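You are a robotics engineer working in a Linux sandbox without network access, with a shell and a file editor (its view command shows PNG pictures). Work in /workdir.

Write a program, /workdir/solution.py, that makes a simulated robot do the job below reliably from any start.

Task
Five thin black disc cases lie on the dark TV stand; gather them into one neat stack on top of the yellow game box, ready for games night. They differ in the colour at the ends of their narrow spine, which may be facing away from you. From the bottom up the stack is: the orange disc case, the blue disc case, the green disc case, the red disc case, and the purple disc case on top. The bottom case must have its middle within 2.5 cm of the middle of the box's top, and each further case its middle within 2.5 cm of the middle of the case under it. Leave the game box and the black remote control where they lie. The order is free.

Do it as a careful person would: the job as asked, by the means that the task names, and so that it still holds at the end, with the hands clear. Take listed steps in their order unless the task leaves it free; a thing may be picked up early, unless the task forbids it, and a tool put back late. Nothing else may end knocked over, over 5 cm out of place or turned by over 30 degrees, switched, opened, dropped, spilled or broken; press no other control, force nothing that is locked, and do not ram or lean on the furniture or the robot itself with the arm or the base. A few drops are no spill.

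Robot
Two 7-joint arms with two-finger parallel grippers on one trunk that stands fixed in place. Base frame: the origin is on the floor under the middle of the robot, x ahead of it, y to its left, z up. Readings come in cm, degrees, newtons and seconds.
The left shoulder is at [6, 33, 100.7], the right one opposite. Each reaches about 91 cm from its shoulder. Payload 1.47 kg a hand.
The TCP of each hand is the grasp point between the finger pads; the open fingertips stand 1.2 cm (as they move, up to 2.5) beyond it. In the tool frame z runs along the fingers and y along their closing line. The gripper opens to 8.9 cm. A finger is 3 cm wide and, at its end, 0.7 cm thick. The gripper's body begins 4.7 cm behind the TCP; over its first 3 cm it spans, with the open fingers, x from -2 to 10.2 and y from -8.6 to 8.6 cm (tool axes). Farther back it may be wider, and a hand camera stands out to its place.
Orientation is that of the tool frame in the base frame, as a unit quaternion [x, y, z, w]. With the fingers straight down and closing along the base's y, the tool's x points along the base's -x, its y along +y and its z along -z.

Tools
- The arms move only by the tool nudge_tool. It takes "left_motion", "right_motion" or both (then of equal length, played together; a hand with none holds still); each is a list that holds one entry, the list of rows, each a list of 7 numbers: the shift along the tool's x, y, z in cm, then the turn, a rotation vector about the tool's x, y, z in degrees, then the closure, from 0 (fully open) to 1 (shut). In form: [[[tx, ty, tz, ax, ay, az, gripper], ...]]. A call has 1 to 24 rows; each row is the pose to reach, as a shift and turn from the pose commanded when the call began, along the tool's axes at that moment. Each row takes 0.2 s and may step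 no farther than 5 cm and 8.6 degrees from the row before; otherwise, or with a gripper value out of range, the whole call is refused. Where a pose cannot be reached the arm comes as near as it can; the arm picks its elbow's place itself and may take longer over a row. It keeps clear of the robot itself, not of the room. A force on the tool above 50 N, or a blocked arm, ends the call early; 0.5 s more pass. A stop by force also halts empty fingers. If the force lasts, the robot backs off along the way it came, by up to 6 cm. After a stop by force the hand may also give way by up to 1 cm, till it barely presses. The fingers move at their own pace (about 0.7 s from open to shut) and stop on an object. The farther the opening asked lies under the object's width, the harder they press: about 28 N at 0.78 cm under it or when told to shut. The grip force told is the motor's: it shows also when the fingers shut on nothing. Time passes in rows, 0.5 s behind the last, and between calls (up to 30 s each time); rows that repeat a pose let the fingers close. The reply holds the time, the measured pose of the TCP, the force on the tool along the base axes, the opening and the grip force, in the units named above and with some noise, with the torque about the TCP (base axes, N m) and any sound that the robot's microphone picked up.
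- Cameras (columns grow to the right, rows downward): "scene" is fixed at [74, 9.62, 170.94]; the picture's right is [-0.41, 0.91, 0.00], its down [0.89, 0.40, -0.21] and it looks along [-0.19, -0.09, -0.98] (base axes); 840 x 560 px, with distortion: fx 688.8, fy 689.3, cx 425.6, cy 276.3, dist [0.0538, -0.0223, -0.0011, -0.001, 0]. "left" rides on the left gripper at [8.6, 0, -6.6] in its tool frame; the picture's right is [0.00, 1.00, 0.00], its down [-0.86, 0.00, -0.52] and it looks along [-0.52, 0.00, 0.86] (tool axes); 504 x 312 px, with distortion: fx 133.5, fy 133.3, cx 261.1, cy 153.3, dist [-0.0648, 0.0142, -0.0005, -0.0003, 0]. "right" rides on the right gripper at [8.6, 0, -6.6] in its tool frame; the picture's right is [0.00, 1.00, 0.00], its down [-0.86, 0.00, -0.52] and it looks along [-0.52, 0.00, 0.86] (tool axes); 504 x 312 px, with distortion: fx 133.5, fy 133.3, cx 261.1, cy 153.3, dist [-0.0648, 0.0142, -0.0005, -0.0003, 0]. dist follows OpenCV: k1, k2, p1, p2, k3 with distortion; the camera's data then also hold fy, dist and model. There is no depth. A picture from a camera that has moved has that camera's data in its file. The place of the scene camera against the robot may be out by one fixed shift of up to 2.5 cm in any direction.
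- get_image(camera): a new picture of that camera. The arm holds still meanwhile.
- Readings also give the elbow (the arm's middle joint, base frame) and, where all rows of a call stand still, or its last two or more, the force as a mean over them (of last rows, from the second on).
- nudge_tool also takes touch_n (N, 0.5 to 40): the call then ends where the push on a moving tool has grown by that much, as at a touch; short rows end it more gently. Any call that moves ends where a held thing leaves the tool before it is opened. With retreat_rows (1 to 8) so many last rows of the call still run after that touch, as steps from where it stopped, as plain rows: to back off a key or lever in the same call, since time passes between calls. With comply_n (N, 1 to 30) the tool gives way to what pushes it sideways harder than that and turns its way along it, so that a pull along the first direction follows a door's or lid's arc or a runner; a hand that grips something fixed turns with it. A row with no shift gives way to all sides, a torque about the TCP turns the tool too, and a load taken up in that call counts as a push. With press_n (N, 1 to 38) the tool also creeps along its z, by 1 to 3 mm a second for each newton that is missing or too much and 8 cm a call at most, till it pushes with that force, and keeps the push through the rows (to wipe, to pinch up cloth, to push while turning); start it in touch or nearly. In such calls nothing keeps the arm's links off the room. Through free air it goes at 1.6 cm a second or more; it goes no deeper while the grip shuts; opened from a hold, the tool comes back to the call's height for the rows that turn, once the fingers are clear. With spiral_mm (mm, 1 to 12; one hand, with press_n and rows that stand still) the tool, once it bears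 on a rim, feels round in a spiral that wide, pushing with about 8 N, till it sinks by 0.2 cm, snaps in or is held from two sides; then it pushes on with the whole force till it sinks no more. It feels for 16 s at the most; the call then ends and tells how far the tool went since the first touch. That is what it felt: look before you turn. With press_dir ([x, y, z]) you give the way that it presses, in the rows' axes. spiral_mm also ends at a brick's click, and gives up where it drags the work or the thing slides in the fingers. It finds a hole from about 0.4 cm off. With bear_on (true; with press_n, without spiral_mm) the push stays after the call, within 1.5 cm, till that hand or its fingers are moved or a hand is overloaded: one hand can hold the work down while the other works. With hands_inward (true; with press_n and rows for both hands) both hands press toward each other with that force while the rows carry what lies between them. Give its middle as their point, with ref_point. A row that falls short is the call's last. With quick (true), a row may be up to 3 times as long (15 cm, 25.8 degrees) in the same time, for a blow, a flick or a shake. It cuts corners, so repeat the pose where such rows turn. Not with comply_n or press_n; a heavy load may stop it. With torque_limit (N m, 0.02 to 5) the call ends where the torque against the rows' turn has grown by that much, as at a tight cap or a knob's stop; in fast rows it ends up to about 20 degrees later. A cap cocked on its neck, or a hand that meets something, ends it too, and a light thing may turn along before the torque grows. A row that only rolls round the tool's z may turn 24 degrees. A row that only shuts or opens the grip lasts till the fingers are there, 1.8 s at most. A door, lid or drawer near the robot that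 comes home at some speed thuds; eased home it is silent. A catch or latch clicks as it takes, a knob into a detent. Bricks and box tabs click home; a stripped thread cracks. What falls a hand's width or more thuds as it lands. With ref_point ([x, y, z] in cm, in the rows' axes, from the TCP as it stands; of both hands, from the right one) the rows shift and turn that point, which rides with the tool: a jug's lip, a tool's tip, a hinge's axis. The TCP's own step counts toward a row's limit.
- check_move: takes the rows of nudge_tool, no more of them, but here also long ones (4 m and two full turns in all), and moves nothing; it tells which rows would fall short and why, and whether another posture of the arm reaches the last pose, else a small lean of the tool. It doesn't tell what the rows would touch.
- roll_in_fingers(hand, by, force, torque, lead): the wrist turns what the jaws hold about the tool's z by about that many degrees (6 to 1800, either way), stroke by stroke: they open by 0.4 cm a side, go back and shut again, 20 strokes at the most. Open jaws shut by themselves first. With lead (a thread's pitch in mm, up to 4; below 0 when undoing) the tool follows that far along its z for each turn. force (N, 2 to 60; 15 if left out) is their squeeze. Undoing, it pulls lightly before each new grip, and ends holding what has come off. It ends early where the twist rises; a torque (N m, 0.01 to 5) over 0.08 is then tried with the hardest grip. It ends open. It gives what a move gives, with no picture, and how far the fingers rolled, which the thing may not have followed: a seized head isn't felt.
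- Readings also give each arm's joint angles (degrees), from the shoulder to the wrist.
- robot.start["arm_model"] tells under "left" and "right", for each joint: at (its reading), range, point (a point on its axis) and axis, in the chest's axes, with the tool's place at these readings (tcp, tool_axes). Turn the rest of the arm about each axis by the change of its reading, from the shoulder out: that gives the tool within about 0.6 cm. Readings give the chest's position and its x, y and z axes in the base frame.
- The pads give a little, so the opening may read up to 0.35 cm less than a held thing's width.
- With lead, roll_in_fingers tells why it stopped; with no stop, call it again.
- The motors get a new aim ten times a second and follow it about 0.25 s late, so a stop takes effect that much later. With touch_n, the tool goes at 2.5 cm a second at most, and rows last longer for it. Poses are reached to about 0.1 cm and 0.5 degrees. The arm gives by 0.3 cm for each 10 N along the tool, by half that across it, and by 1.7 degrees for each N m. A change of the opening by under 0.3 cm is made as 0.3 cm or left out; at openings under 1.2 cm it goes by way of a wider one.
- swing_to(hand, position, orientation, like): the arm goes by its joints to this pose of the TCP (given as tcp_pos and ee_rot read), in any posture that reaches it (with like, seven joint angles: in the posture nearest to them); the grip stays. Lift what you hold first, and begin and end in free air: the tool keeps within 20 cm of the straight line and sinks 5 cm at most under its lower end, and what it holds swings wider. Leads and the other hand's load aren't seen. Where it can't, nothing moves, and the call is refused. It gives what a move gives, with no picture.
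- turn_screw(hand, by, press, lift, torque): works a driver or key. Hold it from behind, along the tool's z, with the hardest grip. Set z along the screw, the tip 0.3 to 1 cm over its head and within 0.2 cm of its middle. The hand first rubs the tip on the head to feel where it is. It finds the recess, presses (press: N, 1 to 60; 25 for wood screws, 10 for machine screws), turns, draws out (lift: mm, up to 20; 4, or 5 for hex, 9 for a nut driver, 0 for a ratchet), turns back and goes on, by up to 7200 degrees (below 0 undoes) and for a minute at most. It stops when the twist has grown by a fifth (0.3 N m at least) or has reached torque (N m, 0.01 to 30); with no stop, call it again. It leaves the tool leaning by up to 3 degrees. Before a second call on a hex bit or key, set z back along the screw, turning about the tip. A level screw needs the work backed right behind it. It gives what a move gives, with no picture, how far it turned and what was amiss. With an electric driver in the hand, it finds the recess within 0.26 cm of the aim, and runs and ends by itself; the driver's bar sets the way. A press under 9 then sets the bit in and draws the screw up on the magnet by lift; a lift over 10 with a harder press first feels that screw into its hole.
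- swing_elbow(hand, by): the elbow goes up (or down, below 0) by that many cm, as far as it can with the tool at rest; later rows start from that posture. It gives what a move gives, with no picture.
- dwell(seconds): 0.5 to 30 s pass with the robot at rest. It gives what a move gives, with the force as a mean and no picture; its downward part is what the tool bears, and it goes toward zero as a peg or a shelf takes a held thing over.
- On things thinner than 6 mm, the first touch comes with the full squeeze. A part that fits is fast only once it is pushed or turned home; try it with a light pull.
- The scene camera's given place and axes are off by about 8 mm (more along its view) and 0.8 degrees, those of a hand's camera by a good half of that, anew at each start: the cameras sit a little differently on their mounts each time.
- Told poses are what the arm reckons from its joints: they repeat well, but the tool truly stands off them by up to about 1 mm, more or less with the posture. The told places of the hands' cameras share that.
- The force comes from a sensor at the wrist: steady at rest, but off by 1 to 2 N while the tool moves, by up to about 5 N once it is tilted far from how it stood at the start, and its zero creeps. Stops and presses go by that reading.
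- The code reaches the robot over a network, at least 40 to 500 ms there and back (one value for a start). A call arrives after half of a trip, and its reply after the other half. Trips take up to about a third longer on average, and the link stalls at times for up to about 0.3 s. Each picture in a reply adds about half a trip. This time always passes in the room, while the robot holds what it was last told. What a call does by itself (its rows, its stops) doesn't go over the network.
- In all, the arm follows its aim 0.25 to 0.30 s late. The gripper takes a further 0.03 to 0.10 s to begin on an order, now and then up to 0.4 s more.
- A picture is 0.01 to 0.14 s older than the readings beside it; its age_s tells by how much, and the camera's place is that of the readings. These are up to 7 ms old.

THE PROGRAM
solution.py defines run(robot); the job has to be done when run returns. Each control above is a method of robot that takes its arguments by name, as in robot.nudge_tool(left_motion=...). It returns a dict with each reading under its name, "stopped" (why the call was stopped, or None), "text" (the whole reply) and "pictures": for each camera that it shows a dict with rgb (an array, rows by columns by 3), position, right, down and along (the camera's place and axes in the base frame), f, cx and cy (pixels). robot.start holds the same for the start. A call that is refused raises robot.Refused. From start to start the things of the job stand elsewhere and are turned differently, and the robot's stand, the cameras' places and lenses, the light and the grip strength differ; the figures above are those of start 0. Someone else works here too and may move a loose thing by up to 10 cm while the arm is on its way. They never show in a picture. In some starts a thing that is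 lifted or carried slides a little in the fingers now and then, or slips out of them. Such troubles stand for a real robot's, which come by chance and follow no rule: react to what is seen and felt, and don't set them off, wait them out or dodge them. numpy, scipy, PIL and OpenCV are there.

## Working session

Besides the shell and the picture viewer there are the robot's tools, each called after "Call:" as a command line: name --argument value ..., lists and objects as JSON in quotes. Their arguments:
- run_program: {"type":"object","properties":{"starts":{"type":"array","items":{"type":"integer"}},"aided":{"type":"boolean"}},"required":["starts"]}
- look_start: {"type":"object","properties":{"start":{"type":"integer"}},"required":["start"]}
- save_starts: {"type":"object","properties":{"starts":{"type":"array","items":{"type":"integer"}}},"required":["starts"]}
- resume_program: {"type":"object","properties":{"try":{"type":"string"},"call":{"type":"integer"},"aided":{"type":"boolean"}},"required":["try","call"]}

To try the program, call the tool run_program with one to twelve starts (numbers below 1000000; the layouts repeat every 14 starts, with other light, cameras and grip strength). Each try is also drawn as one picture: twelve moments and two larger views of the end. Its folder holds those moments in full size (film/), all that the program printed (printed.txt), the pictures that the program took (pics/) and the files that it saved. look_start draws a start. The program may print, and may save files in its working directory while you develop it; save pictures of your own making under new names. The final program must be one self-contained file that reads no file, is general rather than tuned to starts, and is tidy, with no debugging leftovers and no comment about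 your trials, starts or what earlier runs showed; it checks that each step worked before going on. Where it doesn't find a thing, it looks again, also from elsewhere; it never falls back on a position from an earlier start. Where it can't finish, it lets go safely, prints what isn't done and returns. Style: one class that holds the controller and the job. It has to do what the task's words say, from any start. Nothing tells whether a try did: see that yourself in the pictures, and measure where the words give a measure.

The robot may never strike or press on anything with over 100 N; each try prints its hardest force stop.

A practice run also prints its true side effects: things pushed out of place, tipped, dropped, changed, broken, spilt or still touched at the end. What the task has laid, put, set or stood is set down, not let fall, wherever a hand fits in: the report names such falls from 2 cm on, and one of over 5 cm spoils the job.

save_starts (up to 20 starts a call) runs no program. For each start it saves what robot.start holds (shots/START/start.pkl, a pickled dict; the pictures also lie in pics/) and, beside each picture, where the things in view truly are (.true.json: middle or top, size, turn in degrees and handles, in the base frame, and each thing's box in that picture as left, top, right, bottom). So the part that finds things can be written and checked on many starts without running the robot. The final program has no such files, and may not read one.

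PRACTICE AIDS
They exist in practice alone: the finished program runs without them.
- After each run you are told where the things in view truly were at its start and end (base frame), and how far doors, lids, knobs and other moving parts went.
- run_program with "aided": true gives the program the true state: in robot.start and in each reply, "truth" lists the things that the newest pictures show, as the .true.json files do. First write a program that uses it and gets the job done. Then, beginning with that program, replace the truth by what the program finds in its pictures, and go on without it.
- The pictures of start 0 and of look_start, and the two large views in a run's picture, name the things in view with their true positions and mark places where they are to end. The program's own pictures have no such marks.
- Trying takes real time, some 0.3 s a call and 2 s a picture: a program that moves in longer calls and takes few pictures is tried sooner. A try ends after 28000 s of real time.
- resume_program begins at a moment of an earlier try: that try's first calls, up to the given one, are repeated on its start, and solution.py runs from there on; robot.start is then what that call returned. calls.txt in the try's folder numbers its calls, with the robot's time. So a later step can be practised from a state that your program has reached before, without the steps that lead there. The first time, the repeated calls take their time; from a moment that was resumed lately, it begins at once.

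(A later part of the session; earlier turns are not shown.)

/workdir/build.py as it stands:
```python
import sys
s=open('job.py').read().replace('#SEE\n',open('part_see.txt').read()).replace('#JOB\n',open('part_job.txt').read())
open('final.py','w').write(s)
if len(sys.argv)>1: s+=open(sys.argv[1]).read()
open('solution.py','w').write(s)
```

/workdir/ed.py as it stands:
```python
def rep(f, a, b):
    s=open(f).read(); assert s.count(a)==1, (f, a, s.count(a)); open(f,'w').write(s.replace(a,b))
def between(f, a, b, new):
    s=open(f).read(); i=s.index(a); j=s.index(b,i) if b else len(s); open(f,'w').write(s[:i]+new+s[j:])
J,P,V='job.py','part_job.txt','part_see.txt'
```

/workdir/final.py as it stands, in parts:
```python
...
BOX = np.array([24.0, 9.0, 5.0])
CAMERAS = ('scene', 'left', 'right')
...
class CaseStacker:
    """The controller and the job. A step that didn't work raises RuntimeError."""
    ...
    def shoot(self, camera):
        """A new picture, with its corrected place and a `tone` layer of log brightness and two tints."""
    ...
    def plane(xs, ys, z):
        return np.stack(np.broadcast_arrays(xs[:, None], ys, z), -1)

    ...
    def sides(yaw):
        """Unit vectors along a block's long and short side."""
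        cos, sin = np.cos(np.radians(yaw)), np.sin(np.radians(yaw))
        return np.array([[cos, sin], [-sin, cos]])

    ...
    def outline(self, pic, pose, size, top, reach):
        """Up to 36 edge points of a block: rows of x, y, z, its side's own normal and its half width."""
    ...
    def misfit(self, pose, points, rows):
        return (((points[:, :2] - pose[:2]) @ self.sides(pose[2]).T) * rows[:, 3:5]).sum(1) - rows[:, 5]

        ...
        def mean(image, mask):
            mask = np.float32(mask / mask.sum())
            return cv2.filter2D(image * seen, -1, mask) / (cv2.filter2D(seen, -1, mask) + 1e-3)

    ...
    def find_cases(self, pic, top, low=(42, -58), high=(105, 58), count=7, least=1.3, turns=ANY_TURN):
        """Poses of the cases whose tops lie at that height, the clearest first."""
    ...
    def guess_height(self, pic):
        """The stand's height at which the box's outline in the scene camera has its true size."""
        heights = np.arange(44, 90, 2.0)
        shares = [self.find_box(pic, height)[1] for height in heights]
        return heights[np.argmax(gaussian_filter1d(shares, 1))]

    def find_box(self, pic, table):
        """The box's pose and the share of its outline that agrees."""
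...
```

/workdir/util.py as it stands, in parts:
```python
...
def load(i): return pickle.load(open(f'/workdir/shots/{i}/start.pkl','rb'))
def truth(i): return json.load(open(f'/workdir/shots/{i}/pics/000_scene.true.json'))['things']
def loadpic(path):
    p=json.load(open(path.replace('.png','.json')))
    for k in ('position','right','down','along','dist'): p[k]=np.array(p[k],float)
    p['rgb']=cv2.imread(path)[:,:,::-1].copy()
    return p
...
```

View /workdir/v/ends.png

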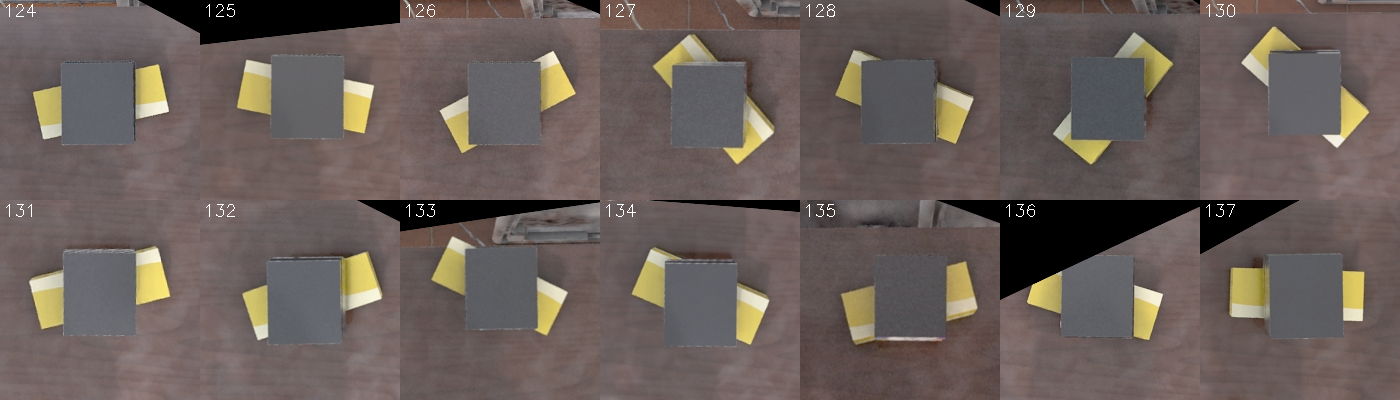

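View /workdir/v/spines.png

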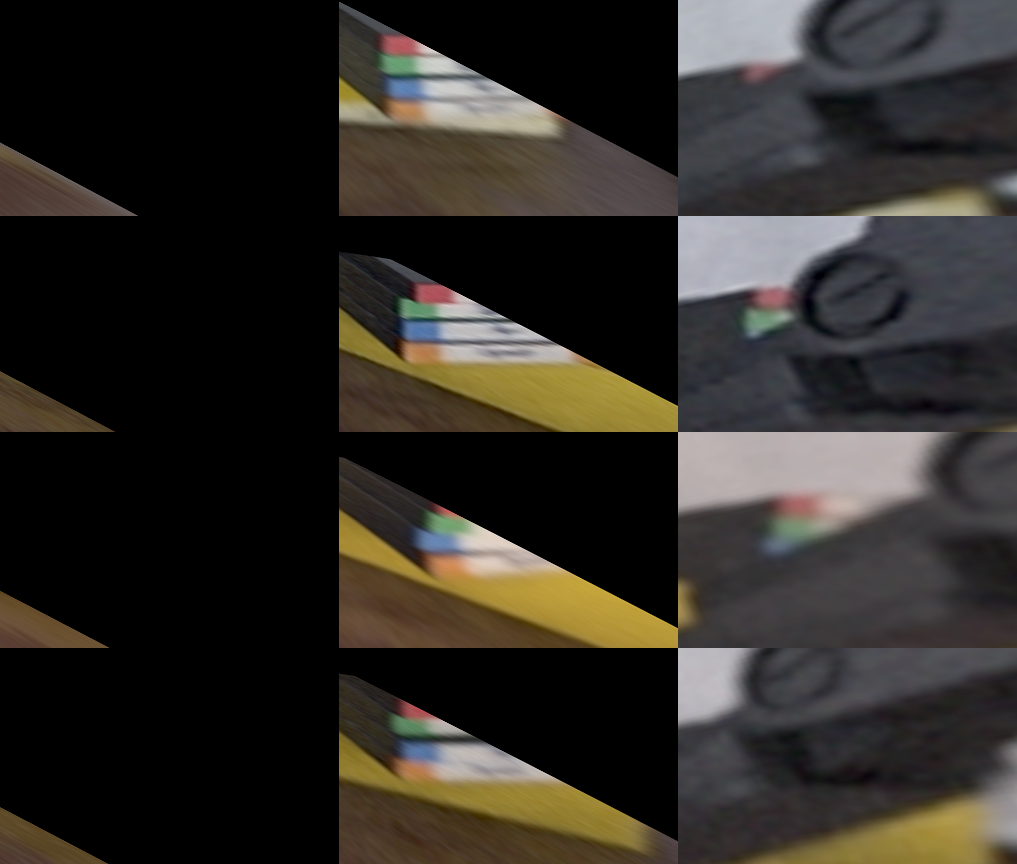

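Call:
run_program --starts '[2001,3017,4532,5873,7204,8666,10391,25012,47113,90210,314159,777001]'

```text
start 2001: the program ran to its end; ended at 381 s after 225 calls; force stops 0; side effects: none; picture: runs/026_start2001/film.png
truly, at the start (base frame, cm): disc case middle [58.0, 1.7, 68.3], turned 90.0 degrees; board game box middle [76.8, 3.1, 70.1], turned 78.0 degrees; disc case middle [58.0, 20.7, 68.3], turned 90.0 degrees; disc case middle [58.0, -17.3, 68.3], turned 90.0 degrees; disc case middle [58.0, -35.3, 68.3], turned -90.0 degrees; disc case middle [58.0, 38.7, 68.3], turned 90.0 degrees; remote control middle [82.0, -25.0, 68.5], turned -90.0 degrees
truly, at the end (base frame, cm): disc case middle [77.1, 3.1, 73.3], turned 152.0 degrees; board game box middle [76.8, 3.1, 70.1], turned 78.0 degrees; disc case middle [77.2, 2.9, 74.7], turned 126.0 degrees; disc case middle [76.9, 3.0, 76.1], turned 107.0 degrees; disc case middle [76.8, 2.9, 77.5], turned 118.0 degrees; disc case middle [77.0, 3.1, 78.9], turned 118.0 degrees
truly, parts that move: router front aerial turns from 0 (shut) to 75 (open) degrees: 0 at the start, 0 to 0 on the way, 0 at the end; backup battery power button slides from 0 (shut) to 3 (open) mm: -0 at the start, -0 to -0 on the way, -0 at the end; backup battery test button slides from 0 (shut) to 3 (open) mm: -0 at the start, -0 to -0 on the way, -0 at the end
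The orange case is on the stack.
The blue case is on the stack.
The green case is on the stack.
The red case is on the stack.
The purple case is on the stack.
Done: all five cases are stacked on the box.

start 3017: the program ran to its end; ended at 357 s after 225 calls; force stops 0; side effects: none; picture: runs/026_start3017/film.png
truly, at the start (base frame, cm): disc case middle [58.0, 6.7, 68.3], turned 90.0 degrees; board game box middle [87.5, 9.2, 70.1], turned 63.0 degrees; disc case middle [58.0, 25.7, 68.3], turned 90.0 degrees; disc case middle [58.0, -12.3, 68.3], turned 90.0 degrees; disc case middle [58.0, -30.3, 68.3], turned -90.0 degrees; disc case middle [58.0, 43.7, 68.3], turned 90.0 degrees; remote control middle [82.0, -20.0, 68.5], turned -90.0 degrees
truly, at the end (base frame, cm): disc case middle [87.2, 9.2, 73.3], turned -30.0 degrees; board game box middle [87.5, 9.2, 70.1], turned 63.0 degrees; disc case middle [87.2, 9.2, 74.7], turned -32.0 degrees; disc case middle [87.3, 9.1, 76.1], turned -32.0 degrees; disc case middle [87.2, 9.2, 77.5], turned -33.0 degrees; disc case middle [86.7, 9.5, 78.9], turned -33.0 degrees
truly, parts that move: router front aerial turns from 0 (shut) to 75 (open) degrees: 0 at the start, 0 to 0 on the way, 0 at the end; backup battery power button slides from 0 (shut) to 3 (open) mm: -0 at the start, -0 to -0 on the way, -0 at the end; backup battery test button slides from 0 (shut) to 3 (open) mm: -0 at the start, -0 to -0 on the way, -0 at the end; router rear aerial turns from 0 (shut) to 75 (open) degrees: 0 at the start, 0 to 0 on the way, 0 at the end
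The orange case is on the stack.
The blue case is on the stack.
The green case is on the stack.
The red case is on the stack.
The purple case is on the stack.
Done: all five cases are stacked on the box.

start 4532: the program ran to its end; ended at 379 s after 238 calls; force stops 0; side effects: none; picture: runs/026_start4532/film.png
truly, at the start (base frame, cm): disc case middle [63.0, 6.7, 68.3], turned 90.0 degrees; board game box middle [81.7, 11.2, 70.1], turned 74.0 degrees; disc case middle [63.0, 25.7, 68.3], turned 90.0 degrees; disc case middle [63.0, -12.3, 68.3], turned 90.0 degrees; disc case middle [63.0, -30.3, 68.3], turned -90.0 degrees; disc case middle [63.0, 43.7, 68.3], turned 90.0 degrees; remote control middle [87.0, -20.0, 68.5], turned -90.0 degrees
truly, at the end (base frame, cm): disc case middle [81.7, 11.1, 73.3], turned -36.0 degrees; board game box middle [81.7, 11.2, 70.1], turned 74.0 degrees; disc case middle [81.8, 11.2, 74.7], turned -41.0 degrees; disc case middle [81.8, 11.4, 76.1], turned -36.0 degrees; disc case middle [81.5, 11.2, 77.5], turned -34.0 degrees; disc case middle [81.1, 11.6, 78.9], turned -34.0 degrees
truly, parts that move: router front aerial turns from 0 (shut) to 75 (open) degrees: 0 at the start, 0 to 0 on the way, 0 at the end; power strip switch slides from 0 (shut) to 12 (open) mm: 12 at the start, 12 to 12 on the way, 12 at the end; backup battery power button slides from 0 (shut) to 3 (open) mm: -0 at the start, -0 to -0 on the way, -0 at the end; backup battery test button slides from 0 (shut) to 3 (open) mm: -0 at the start, -0 to -0 on the way, -0 at the end
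The orange case is on the stack.
The blue case is on the stack.
The green case is on the stack.
The red case is on the stack.
The purple case is on the stack.
Done: all five cases are stacked on the box.

start 5873: the program ran to its end; ended at 375 s after 225 calls; force stops 0; side effects: none; picture: runs/026_start5873/film.png
truly, at the start (base frame, cm): disc case middle [58.0, 6.7, 68.3], turned 90.0 degrees; board game box middle [87.5, 9.2, 70.1], turned 63.0 degrees; disc case middle [58.0, 25.7, 68.3], turned 90.0 degrees; disc case middle [58.0, -12.3, 68.3], turned 90.0 degrees; disc case middle [58.0, -30.3, 68.3], turned -90.0 degrees; disc case middle [58.0, 43.7, 68.3], turned 90.0 degrees; remote control middle [82.0, -20.0, 68.5], turned -90.0 degrees
truly, at the end (base frame, cm): disc case middle [87.6, 9.1, 73.3], turned -15.0 degrees; board game box middle [87.5, 9.2, 70.1], turned 63.0 degrees; disc case middle [87.3, 9.0, 74.7], turned -5.0 degrees; disc case middle [86.9, 8.8, 76.1], turned -14.0 degrees; disc case middle [87.1, 9.0, 77.5], turned -36.0 degrees; disc case middle [87.6, 9.3, 78.9], turned -36.0 degrees
truly, parts that move: router front aerial turns from 0 (shut) to 75 (open) degrees: 0 at the start, 0 to 0 on the way, 0 at the end; backup battery power button slides from 0 (shut) to 3 (open) mm: -0 at the start, -0 to -0 on the way, -0 at the end; backup battery test button slides from 0 (shut) to 3 (open) mm: -0 at the start, -0 to -0 on the way, -0 at the end
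The orange case is on the stack.
The blue case is on the stack.
The green case is on the stack.
The red case is on the stack.
The purple case is on the stack.
Done: all five cases are stacked on the box.

start 7204: the program ran to its end; ended at 380 s after 226 calls; force stops 0; side effects: none; picture: runs/026_start7204/film.png
truly, at the start (base frame, cm): disc case middle [58.0, 1.7, 68.3], turned 90.0 degrees; board game box middle [77.4, 4.0, 70.1], turned 67.0 degrees; disc case middle [58.0, 20.7, 68.3], turned 90.0 degrees; disc case middle [58.0, -17.3, 68.3], turned 90.0 degrees; disc case middle [58.0, -35.3, 68.3], turned -90.0 degrees; disc case middle [58.0, 38.7, 68.3], turned 90.0 degrees; remote control middle [82.0, -25.0, 68.5], turned -90.0 degrees
truly, at the end (base frame, cm): disc case middle [77.6, 3.9, 73.3], turned -81.0 degrees; board game box middle [77.4, 4.0, 70.1], turned 67.0 degrees; disc case middle [77.8, 4.0, 74.7], turned -37.0 degrees; disc case middle [77.7, 4.0, 76.1], turned -21.0 degrees; disc case middle [77.2, 3.9, 77.5], turned -22.0 degrees; disc case middle [77.3, 4.2, 78.9], turned -22.0 degrees
truly, parts that move: router front aerial turns from 0 (shut) to 75 (open) degrees: 0 at the start, 0 to 0 on the way, 0 at the end; backup battery power button slides from 0 (shut) to 3 (open) mm: -0 at the start, -0 to -0 on the way, -0 at the end; backup battery test button slides from 0 (shut) to 3 (open) mm: -0 at the start, -0 to -0 on the way, -0 at the end; router power button slides from 0 (shut) to 3 (open) mm: -0 at the start, -0 to -0 on the way, -0 at the end
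The orange case is on the stack.
The blue case is on the stack.
The green case is on the stack.
The red case is on the stack.
The purple case is on the stack.
Done: all five cases are stacked on the box.

start 8666: the program ran to its end; ended at 391 s after 240 calls; force stops 0; side effects: none; picture: runs/026_start8666/film.png
truly, at the start (base frame, cm): disc case middle [63.0, 1.8, 68.3], turned 90.0 degrees; board game box middle [84.0, 3.5, 70.1], turned 118.0 degrees; disc case middle [63.0, 20.8, 68.3], turned 90.0 degrees; disc case middle [63.0, -17.2, 68.3], turned 90.0 degrees; disc case middle [63.0, -35.3, 68.3], turned -90.0 degrees; disc case middle [63.0, 38.8, 68.3], turned 90.0 degrees
truly, at the end (base frame, cm): disc case middle [83.9, 3.4, 73.3], turned 23.0 degrees; board game box middle [84.0, 3.5, 70.1], turned 117.0 degrees; disc case middle [83.9, 3.3, 74.7], turned 11.0 degrees; disc case middle [83.9, 3.3, 76.1], turned 3.0 degrees; disc case middle [83.6, 3.5, 77.5], turned 1.0 degrees; disc case middle [82.7, 3.5, 78.9], turned 1.0 degrees
truly, parts that move: router front aerial turns from 0 (shut) to 75 (open) degrees: 0 at the start, 0 to 0 on the way, 0 at the end; router power button slides from 0 (shut) to 3 (open) mm: -0 at the start, -0 to -0 on the way, -0 at the end; router pairing button slides from 0 (shut) to 3 (open) mm: -0 at the start, -0 to -0 on the way, -0 at the end; router rear aerial turns from 0 (shut) to 75 (open) degrees: 0 at the start, 0 to 0 on the way, 0 at the end; backup battery power button slides from 0 (shut) to 3 (open) mm: -0 at the start, -0 to -0 on the way, -0 at the end; backup battery test button slides from 0 (shut) to 3 (open) mm: -0 at the start, -0 to -0 on the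 way, -0 at the end
The orange case is on the stack.
The blue case is on the stack.
The green case is on the stack.
The red case is on the stack.
The purple case is on the stack.
Done: all five cases are stacked on the box.

start 10391: the program ran to its end; ended at 67 s after 25 calls; force stops 0; side effects: none; picture: runs/026_start10391/film.png
truly, at the start (base frame, cm): disc case middle [58.0, -3.3, 68.3], turned 90.0 degrees; board game box middle [79.0, -2.0, 70.1], turned 142.0 degrees; disc case middle [58.0, 15.7, 68.3], turned 90.0 degrees; disc case middle [58.0, -22.3, 68.3], turned 90.0 degrees; disc case middle [58.0, -40.3, 68.3], turned -90.0 degrees; disc case middle [58.0, 33.7, 68.3], turned 90.0 degrees; remote control middle [82.0, -30.0, 68.5], turned -90.0 degrees
truly, at the end (base frame, cm): disc case middle [58.0, -3.3, 68.3], turned 90.0 degrees; board game box middle [79.0, -2.0, 70.1], turned 142.0 degrees; disc case middle [58.0, 15.7, 68.3], turned 90.0 degrees; disc case middle [58.0, -22.3, 68.3], turned 90.0 degrees; disc case middle [58.0, -40.3, 68.3], turned -90.0 degrees; disc case middle [58.0, 33.7, 68.3], turned 90.0 degrees
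Setback: the game box is not in sight.
Setback: the game box is not in sight.
Setback: the game box is not in sight.
Setback: the game box is not in sight.
Setback: the game box is not in sight.
Not done: not stacked are orange, blue, green, red, purple.

start 25012: the program ran to its end; ended at 399 s after 226 calls; force stops 0; side effects: none; picture: runs/026_start25012/film.png
truly, at the start (base frame, cm): disc case middle [58.0, 1.8, 68.3], turned 90.0 degrees; board game box middle [77.4, 4.0, 70.1], turned 67.0 degrees; disc case middle [58.0, 20.8, 68.3], turned 90.0 degrees; disc case middle [58.0, -17.2, 68.3], turned 90.0 degrees; disc case middle [58.0, -35.3, 68.3], turned -90.0 degrees; disc case middle [58.0, 38.8, 68.3], turned 90.0 degrees
truly, at the end (base frame, cm): disc case middle [77.4, 4.0, 73.3], turned -59.0 degrees; board game box middle [77.4, 4.0, 70.1], turned 67.0 degrees; disc case middle [77.5, 4.0, 74.7], turned -67.0 degrees; disc case middle [77.4, 4.2, 76.1], turned -56.0 degrees; disc case middle [77.4, 4.2, 77.5], turned -81.0 degrees; disc case middle [77.3, 4.0, 78.9], turned -81.0 degrees
truly, parts that move: router front aerial turns from 0 (shut) to 75 (open) degrees: 0 at the start, 0 to 0 on the way, 0 at the end; backup battery power button slides from 0 (shut) to 3 (open) mm: -0 at the start, -0 to -0 on the way, -0 at the end; backup battery test button slides from 0 (shut) to 3 (open) mm: -0 at the start, -0 to -0 on the way, -0 at the end
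The orange case is on the stack.
The blue case is on the stack.
The green case is on the stack.
The red case is on the stack.
The purple case is on the stack.
Done: all five cases are stacked on the box.

start 47113: the program ran to its end; ended at 432 s after 236 calls; force stops 0; side effects: none; picture: runs/026_start47113/film.png
truly, at the start (base frame, cm): disc case middle [58.0, -3.2, 68.3], turned 90.0 degrees; board game box middle [79.0, -2.0, 70.1], turned 142.0 degrees; disc case middle [58.0, 15.8, 68.3], turned 90.0 degrees; disc case middle [58.0, -22.2, 68.3], turned 90.0 degrees; disc case middle [58.0, -40.3, 68.3], turned -90.0 degrees; disc case middle [58.0, 33.8, 68.3], turned 90.0 degrees
truly, at the end (base frame, cm): disc case middle [79.1, -1.8, 73.3], turned -119.0 degrees; board game box middle [79.0, -2.0, 70.1], turned 142.0 degrees; disc case middle [78.8, -1.8, 74.7], turned -121.0 degrees; disc case middle [79.2, -2.1, 76.1], turned -123.0 degrees; disc case middle [79.0, -2.0, 77.5], turned -122.0 degrees; disc case middle [79.0, -2.0, 78.9], turned -122.0 degrees
truly, parts that move: router front aerial turns from 0 (shut) to 75 (open) degrees: 0 at the start, 0 to 0 on the way, 0 at the end; router power button slides from 0 (shut) to 3 (open) mm: -0 at the start, -0 to -0 on the way, -0 at the end; router pairing button slides from 0 (shut) to 3 (open) mm: -0 at the start, -0 to -0 on the way, -0 at the end; backup battery power button slides from 0 (shut) to 3 (open) mm: -0 at the start, -0 to -0 on the way, -0 at the end; router rear aerial turns from 0 (shut) to 75 (open) degrees: 0 at the start, 0 to 0 on the way, 0 at the end; backup battery test button slides from 0 (shut) to 3 (open) mm: -0 at the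 start, -0 to -0 on the way, -0 at the end
The orange case is on the stack.
The blue case is on the stack.
The green case is on the stack.
The red case is on the stack.
The purple case is on the stack.
Done: all five cases are stacked on the box.

start 90210: the program ran to its end; ended at 396 s after 225 calls; force stops 0; side effects: none; picture: runs/026_start90210/film.png
truly, at the start (base frame, cm): disc case middle [58.0, 1.7, 68.3], turned 90.0 degrees; board game box middle [77.4, 4.0, 70.1], turned 67.0 degrees; disc case middle [58.0, 20.7, 68.3], turned 90.0 degrees; disc case middle [58.0, -17.3, 68.3], turned 90.0 degrees; disc case middle [58.0, -35.3, 68.3], turned -90.0 degrees; disc case middle [58.0, 38.7, 68.3], turned 90.0 degrees; remote control middle [82.0, -25.0, 68.5], turned -90.0 degrees
truly, at the end (base frame, cm): disc case middle [77.3, 3.8, 73.3], turned -50.0 degrees; board game box middle [77.4, 4.0, 70.1], turned 67.0 degrees; disc case middle [77.3, 4.0, 74.7], turned -58.0 degrees; disc case middle [77.5, 4.0, 76.1], turned -52.0 degrees; disc case middle [77.1, 3.9, 77.5], turned -50.0 degrees; disc case middle [77.2, 4.2, 78.9], turned -50.0 degrees
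truly, parts that move: router front aerial turns from 0 (shut) to 75 (open) degrees: 0 at the start, 0 to 0 on the way, 0 at the end; backup battery power button slides from 0 (shut) to 3 (open) mm: -0 at the start, -0 to -0 on the way, -0 at the end; backup battery test button slides from 0 (shut) to 3 (open) mm: -0 at the start, -0 to -0 on the way, -0 at the end
The orange case is on the stack.
The blue case is on the stack.
The green case is on the stack.
The red case is on the stack.
The purple case is on the stack.
Done: all five cases are stacked on the box.

start 314159: the program ran to its end; ended at 455 s after 226 calls; force stops 0; side effects: none; picture: runs/026_start314159/film.png
truly, at the start (base frame, cm): disc case middle [58.0, 1.7, 68.3], turned 90.0 degrees; board game box middle [76.8, 3.1, 70.1], turned 78.0 degrees; disc case middle [58.0, 20.7, 68.3], turned 90.0 degrees; disc case middle [58.0, -17.3, 68.3], turned 90.0 degrees; disc case middle [58.0, -35.3, 68.3], turned -90.0 degrees; disc case middle [58.0, 38.7, 68.3], turned 90.0 degrees; remote control middle [82.0, -25.0, 68.5], turned -90.0 degrees
truly, at the end (base frame, cm): disc case middle [76.7, 3.1, 73.3], turned 11.0 degrees; board game box middle [76.8, 3.1, 70.1], turned 78.0 degrees; disc case middle [76.9, 3.0, 74.7], turned 16.0 degrees; disc case middle [76.6, 3.2, 76.1], turned 17.0 degrees; disc case middle [76.7, 2.9, 77.5], turned 24.0 degrees; disc case middle [76.6, 3.0, 78.9], turned 24.0 degrees
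truly, parts that move: router front aerial turns from 0 (shut) to 75 (open) degrees: 0 at the start, 0 to 0 on the way, 0 at the end; router rear aerial turns from 0 (shut) to 75 (open) degrees: 0 at the start, 0 to 0 on the way, 0 at the end; power strip switch slides from 0 (shut) to 12 (open) mm: 12 at the start, 12 to 12 on the way, 12 at the end; backup battery power button slides from 0 (shut) to 3 (open) mm: -0 at the start, -0 to -0 on the way, -0 at the end; backup battery test button slides from 0 (shut) to 3 (open) mm: -0 at the start, -0 to -0 on the way, -0 at the end
The orange case is on the stack.
The blue case is on the stack.
The green case is on the stack.
The red case is on the stack.
The purple case is on the stack.
Done: all five cases are stacked on the box.

start 777001: the program ran to its end; ended at 369 s after 227 calls; force stops 0; side effects: none; picture: runs/026_start777001/film.png
truly, at the start (base frame, cm): disc case middle [58.0, 1.8, 68.3], turned 90.0 degrees; board game box middle [82.4, 4.2, 70.1], turned 41.0 degrees; disc case middle [58.0, 20.8, 68.3], turned 90.0 degrees; disc case middle [58.0, -17.2, 68.3], turned 90.0 degrees; disc case middle [58.0, -35.3, 68.3], turned -90.0 degrees; disc case middle [58.0, 38.8, 68.3], turned 90.0 degrees
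truly, at the end (base frame, cm): disc case middle [82.1, 4.0, 73.3], turned -107.0 degrees; board game box middle [82.4, 4.2, 70.1], turned 41.0 degrees; disc case middle [82.1, 4.1, 74.7], turned -101.0 degrees; disc case middle [81.8, 4.2, 76.1], turned -97.0 degrees; disc case middle [81.6, 4.1, 77.5], turned -98.0 degrees; disc case middle [82.0, 4.4, 78.9], turned -98.0 degrees
truly, parts that move: router front aerial turns from 0 (shut) to 75 (open) degrees: 0 at the start, 0 to 0 on the way, 0 at the end; backup battery power button slides from 0 (shut) to 3 (open) mm: -0 at the start, -0 to -0 on the way, -0 at the end; backup battery test button slides from 0 (shut) to 3 (open) mm: -0 at the start, -0 to -0 on the way, -0 at the end
The orange case is on the stack.
The blue case is on the stack.
The green case is on the stack.
The red case is on the stack.
The purple case is on the stack.
Done: all five cases are stacked on the box.
```

```bash
cd /workdir && cp solution.py clean_v2.py && ls runs/026_start10391/pics | head -20
```

```text
000_left.json
000_left.png
000_right.json
000_right.png
000_scene.json
000_scene.png
003_scene.json
003_scene.png
010_scene.json
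010_scene.png
017_scene.json
017_scene.png
023_scene.json
023_scene.png
029_scene.json
029_scene.png
```

View /workdir/runs/026_start10391/pics/003_scene.png

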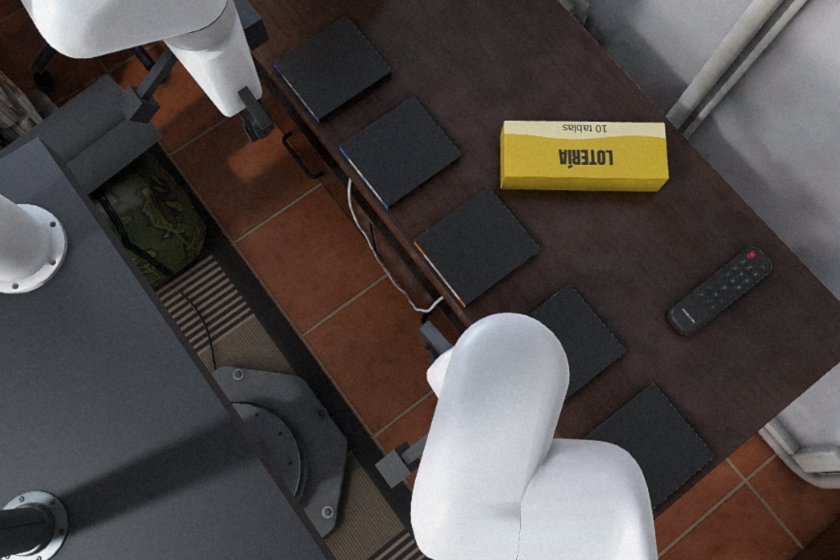

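```bash
cd /workdir && cat > t9.py <<'EOF'
from util import *
from final import *
np.set_printoptions(precision=2,suppress=True,linewidth=200)
class R:
    start=load(0)
    def get_image(s,camera): return {'pictures':{camera:loadpic(s.f)}}
r=R(); r.f='runs/026_start10391/pics/003_scene.png'
S=CaseStacker(r); S.fixes={k:np.zeros(6) for k in CAMERAS}; p=S.shoot('scene')
print(p['at'])
for h in range(56,80,2):
    b,sh=S.find_box(p,h); print(h,b,round(sh,2))
h=68
b,sh=S.find_box(p,h)
rows=S.outline(p,b,BOX,h+5,0.8); print(len(rows)); print(np.c_[rows[:,3:5],S.misfit(b,rows,rows)].T)
for uv in [(520,150),(520,185),(560,128),(490,150),(560,200),(560,110)]: print(uv,p['rgb'][uv[1],uv[0]])
EOF
python3 t9.py
```

```text
[ 33.19 -22.68 167.09]
56 [ 82.76   1.61 141.34] 0.19
58 [ 82.15   1.19 141.42] 0.19
60 [ 82.24   1.62 141.7 ] 0.25
62 [ 81.39   0.89 141.71] 0.25
64 [ 79.13  -1.59 122.82] 0.14
66 [ 79.83  -0.45 139.97] 0.33
68 [ 78.97  -1.11 141.04] 0.53
70 [ 77.69  -1.53 140.81] 0.28
72 [ 77.46  -0.64 141.74] 0.5
74 [ 76.18  -1.09 141.57] 0.47
76 [ 74.93  -1.48 141.61] 0.47
78 [ 73.67  -1.88 141.66] 0.47
20
[[ 1.    1.    1.    1.    1.    1.    1.    1.   -1.   -1.   -1.   -1.   -1.   -1.   -1.   -1.   -1.   -0.   -0.   -0.  ]
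 [ 0.    0.    0.    0.    0.    0.    0.    0.   -0.   -0.   -0.   -0.   -0.   -0.   -0.   -0.   -0.   -1.   -1.   -1.  ]
 [ 0.   -0.   -0.   -0.   -0.    0.   -0.05 -0.05 -0.05 -0.05  0.   -0.   -0.   -0.   -0.   -0.   -0.55 -0.15  0.05  0.05]]
(520, 150) [186. 162.  54.]
(520, 185) [116.  95.  25.]
(560, 128) [200. 195. 160.]
(490, 150) [54. 43. 43.]
(560, 200) [40. 28. 21.]
(560, 110) [52. 45. 44.]
```

```bash
cd /workdir && python3 - <<'EOF'
from ed import *
between(V, "        span = np.arange(-56, 57) * cell\n", "            best = np.unravel_index(np.argmax(score), score.shape)\n            tries.append((score[best]", '''        span = np.arange(-64, 65) * cell
        offset = self.plane(span, span, 0)[..., :2]
        foot = (pic['at'] - grid[yellow > 0].mean(0))[:2] * BOX[2] / (pic['at'][2] - table)    # where its sides show
        tries = []
        for yaw in range(0, 180, 5):
            insets = [np.min(BOX[:2] / 2 - np.abs((offset - k * foot) @ self.sides(yaw).T), 2) for k in (0, 0.5, 1)]
            inset = np.max(insets, axis=0)
            score = cv2.filter2D(mask, -1, np.float32(1.0 * (insets[0] > 0) - (inset > -1.5) * (inset < 0)))
''')
EOF
python3 build.py; awk 'length>120' final.py; python3 t9.py | head -14
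```

```text
[ 33.19 -22.68 167.09]
56 [ 85.02   4.46 141.65] 0.5
58 [ 83.47   2.82 141.56] 0.5
60 [ 82.77   2.27 141.62] 0.5
62 [ 83.27   0.79 141.47] 0.5
64 [ 82.2    0.63 141.5 ] 0.5
66 [ 81.09   0.48 141.64] 0.75
68 [ 79.95   0.13 141.62] 1.0
70 [ 78.76  -0.17 141.53] 0.75
72 [ 77.46  -0.64 141.75] 0.5
74 [ 76.18  -1.08 141.61] 0.47
76 [ 74.93  -1.49 141.61] 0.47
78 [ 73.67  -1.88 141.61] 0.47
36
```

Call:
save_starts --starts '[20000,20001,20002,20003,20004,20005,20006,20007,20008,20009,20010,20011,20012,20013,20014,20015,20016,20017,20018,20019]'

```text
shots/20000: start.pkl, pics/000_scene.true.json, pics/000_right.true.json, pics/000_left.true.json
shots/20001: start.pkl, pics/000_scene.true.json, pics/000_right.true.json, pics/000_left.true.json
shots/20002: start.pkl, pics/000_scene.true.json, pics/000_right.true.json, pics/000_left.true.json
shots/20003: start.pkl, pics/000_scene.true.json, pics/000_right.true.json, pics/000_left.true.json
shots/20004: start.pkl, pics/000_scene.true.json, pics/000_right.true.json, pics/000_left.true.json
shots/20005: start.pkl, pics/000_scene.true.json, pics/000_right.true.json, pics/000_left.true.json
shots/20006: start.pkl, pics/000_scene.true.json, pics/000_right.true.json, pics/000_left.true.json
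shots/20007: start.pkl, pics/000_scene.true.json, pics/000_right.true.json, pics/000_left.true.json
shots/20008: start.pkl, pics/000_scene.true.json, pics/000_right.true.json, pics/000_left.true.json
shots/20009: start.pkl, pics/000_scene.true.json, pics/000_right.true.json, pics/000_left.true.json
shots/20010: start.pkl, pics/000_scene.true.json, pics/000_right.true.json, pics/000_left.true.json
shots/20011: start.pkl, pics/000_scene.true.json, pics/000_right.true.json, pics/000_left.true.json
shots/20012: start.pkl, pics/000_scene.true.json, pics/000_right.true.json, pics/000_left.true.json
shots/20013: start.pkl, pics/000_scene.true.json, pics/000_right.true.json, pics/000_left.true.json
shots/20014: start.pkl, pics/000_scene.true.json, pics/000_right.true.json, pics/000_left.true.json
shots/20015: start.pkl, pics/000_scene.true.json, pics/000_right.true.json, pics/000_left.true.json
shots/20016: start.pkl, pics/000_scene.true.json, pics/000_right.true.json, pics/000_left.true.json
shots/20017: start.pkl, pics/000_scene.true.json, pics/000_right.true.json, pics/000_left.true.json
shots/20018: start.pkl, pics/000_scene.true.json, pics/000_right.true.json, pics/000_left.true.json
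shots/20019: start.pkl, pics/000_scene.true.json, pics/000_right.true.json, pics/000_left.true.json
```

Call:
save_starts --starts '[31000,31001,31002,31003,31004,31005,31006,31007,31008,31009,31010,31011,31012,31013,31014,31015,31016,31017,31018,31019]'

```text
shots/31000: start.pkl, pics/000_scene.true.json, pics/000_right.true.json, pics/000_left.true.json
shots/31001: start.pkl, pics/000_scene.true.json, pics/000_right.true.json, pics/000_left.true.json
shots/31002: start.pkl, pics/000_scene.true.json, pics/000_right.true.json, pics/000_left.true.json
shots/31003: start.pkl, pics/000_scene.true.json, pics/000_right.true.json, pics/000_left.true.json
shots/31004: start.pkl, pics/000_scene.true.json, pics/000_right.true.json, pics/000_left.true.json
shots/31005: start.pkl, pics/000_scene.true.json, pics/000_right.true.json, pics/000_left.true.json
shots/31006: start.pkl, pics/000_scene.true.json, pics/000_right.true.json, pics/000_left.true.json
shots/31007: start.pkl, pics/000_scene.true.json, pics/000_right.true.json, pics/000_left.true.json
shots/31008: start.pkl, pics/000_scene.true.json, pics/000_right.true.json, pics/000_left.true.json
shots/31009: start.pkl, pics/000_scene.true.json, pics/000_right.true.json, pics/000_left.true.json
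shots/31010: start.pkl, pics/000_scene.true.json, pics/000_right.true.json, pics/000_left.true.json
shots/31011: start.pkl, pics/000_scene.true.json, pics/000_right.true.json, pics/000_left.true.json
shots/31012: start.pkl, pics/000_scene.true.json, pics/000_right.true.json, pics/000_left.true.json
shots/31013: start.pkl, pics/000_scene.true.json, pics/000_right.true.json, pics/000_left.true.json
shots/31014: start.pkl, pics/000_scene.true.json, pics/000_right.true.json, pics/000_left.true.json
shots/31015: start.pkl, pics/000_scene.true.json, pics/000_right.true.json, pics/000_left.true.json
shots/31016: start.pkl, pics/000_scene.true.json, pics/000_right.true.json, pics/000_left.true.json
shots/31017: start.pkl, pics/000_scene.true.json, pics/000_right.true.json, pics/000_left.true.json
shots/31018: start.pkl, pics/000_scene.true.json, pics/000_right.true.json, pics/000_left.true.json
shots/31019: start.pkl, pics/000_scene.true.json, pics/000_right.true.json, pics/000_left.true.json
```

Call:
save_starts --starts '[52000,52001,52002,52003,52004,52005,52006,52007,52008,52009,52010,52011,52012,52013,52014,52015,52016,52017,52018,52019]'

```text
shots/52000: start.pkl, pics/000_scene.true.json, pics/000_right.true.json, pics/000_left.true.json
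shots/52001: start.pkl, pics/000_scene.true.json, pics/000_right.true.json, pics/000_left.true.json
shots/52002: start.pkl, pics/000_scene.true.json, pics/000_right.true.json, pics/000_left.true.json
shots/52003: start.pkl, pics/000_scene.true.json, pics/000_right.true.json, pics/000_left.true.json
shots/52004: start.pkl, pics/000_scene.true.json, pics/000_right.true.json, pics/000_left.true.json
shots/52005: start.pkl, pics/000_scene.true.json, pics/000_right.true.json, pics/000_left.true.json
shots/52006: start.pkl, pics/000_scene.true.json, pics/000_right.true.json, pics/000_left.true.json
shots/52007: start.pkl, pics/000_scene.true.json, pics/000_right.true.json, pics/000_left.true.json
shots/52008: start.pkl, pics/000_scene.true.json, pics/000_right.true.json, pics/000_left.true.json
shots/52009: start.pkl, pics/000_scene.true.json, pics/000_right.true.json, pics/000_left.true.json
shots/52010: start.pkl, pics/000_scene.true.json, pics/000_right.true.json, pics/000_left.true.json
shots/52011: start.pkl, pics/000_scene.true.json, pics/000_right.true.json, pics/000_left.true.json
shots/52012: start.pkl, pics/000_scene.true.json, pics/000_right.true.json, pics/000_left.true.json
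shots/52013: start.pkl, pics/000_scene.true.json, pics/000_right.true.json, pics/000_left.true.json
shots/52014: start.pkl, pics/000_scene.true.json, pics/000_right.true.json, pics/000_left.true.json
shots/52015: start.pkl, pics/000_scene.true.json, pics/000_right.true.json, pics/000_left.true.json
shots/52016: start.pkl, pics/000_scene.true.json, pics/000_right.true.json, pics/000_left.true.json
shots/52017: start.pkl, pics/000_scene.true.json, pics/000_right.true.json, pics/000_left.true.json
shots/52018: start.pkl, pics/000_scene.true.json, pics/000_right.true.json, pics/000_left.true.json
shots/52019: start.pkl, pics/000_scene.true.json, pics/000_right.true.json, pics/000_left.true.json
```

```bash
cd /workdir && cat > t10.py <<'EOF'
import sys,glob,os,time
from util import *
from final import *
from multiprocessing import Pool
cv2.setNumThreads(1)
class R:
    start=load(0)
    def get_image(s,camera): return {'pictures':{camera:loadpic(s.f)}}
def go(job):
    f,i=job
    r=R(); r.f=f; S=CaseStacker(r); S.fixes={k:np.zeros(6) for k in CAMERAS}; p=S.shoot('scene'); t=time.process_time()
    h=S.guess_height(p); t=time.process_time()-t; box,sh=S.find_box(p,h)
    T=truth(i%14); b=[x['centre'] for x in T if 'box' in x['name']][0]
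    err=np.linalg.norm(box[:2]-b[:2]) if box is not None else 99
    cs=S.find_cases(p,h+1.4)[:5]
    return i,h,sh,err,len(cs),t,np.round(p['at'])
if __name__=='__main__':
    jobs={}
    for f in glob.glob('shots/*/pics/000_scene.png'): jobs[int(f.split('/')[1])]=f
    for f in glob.glob('runs/02*/pics/003_scene.png'): jobs[int(f.split('/')[1].split('start')[1])]=f
    with Pool(2) as P: o=P.map(go,[(f,i) for i,f in sorted(jobs.items())],1)
    import pickle; pickle.dump(o,open('t10.pkl','wb'))
    print(len(o),'heights',np.unique([x[1] for x in o],return_counts=True),'max cpu',max(x[5] for x in o))
    print('camera range',np.min([x[6] for x in o],0),np.max([x[6] for x in o],0))
    for x in o:
        if x[2]<0.74 or x[3]>3.5 or x[4]<3 or abs(x[1]-67.6)>3.7: print(x[0],x[1],'share %.2f err %.1f'%x[2:4],'cases',x[4],x[6])
EOF
time python3 t10.py
```

```text
Still running in the background as job /tmp/bash_jobs.1000/1cfe6f5f4994 (pid 8037).
```

```bash
cat /tmp/bash_jobs.1000/1cfe6f5f4994/stdout /tmp/bash_jobs.1000/1cfe6f5f4994/stderr
```

```text
155 heights (array([64., 66., 68., 70.]), array([ 3, 67, 82,  3])) max cpu 10.802627876000088
camera range [ 23. -33. 164.] [102.  37. 206.]
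3 68.0 share 1.00 err 0.2 cases 2 [ 40.  -1. 171.]
136 66.0 share 0.69 err 1.2 cases 5 [ 75.  18. 170.]

real	14m44.932s
user	28m42.864s
sys	0m2.316s
```

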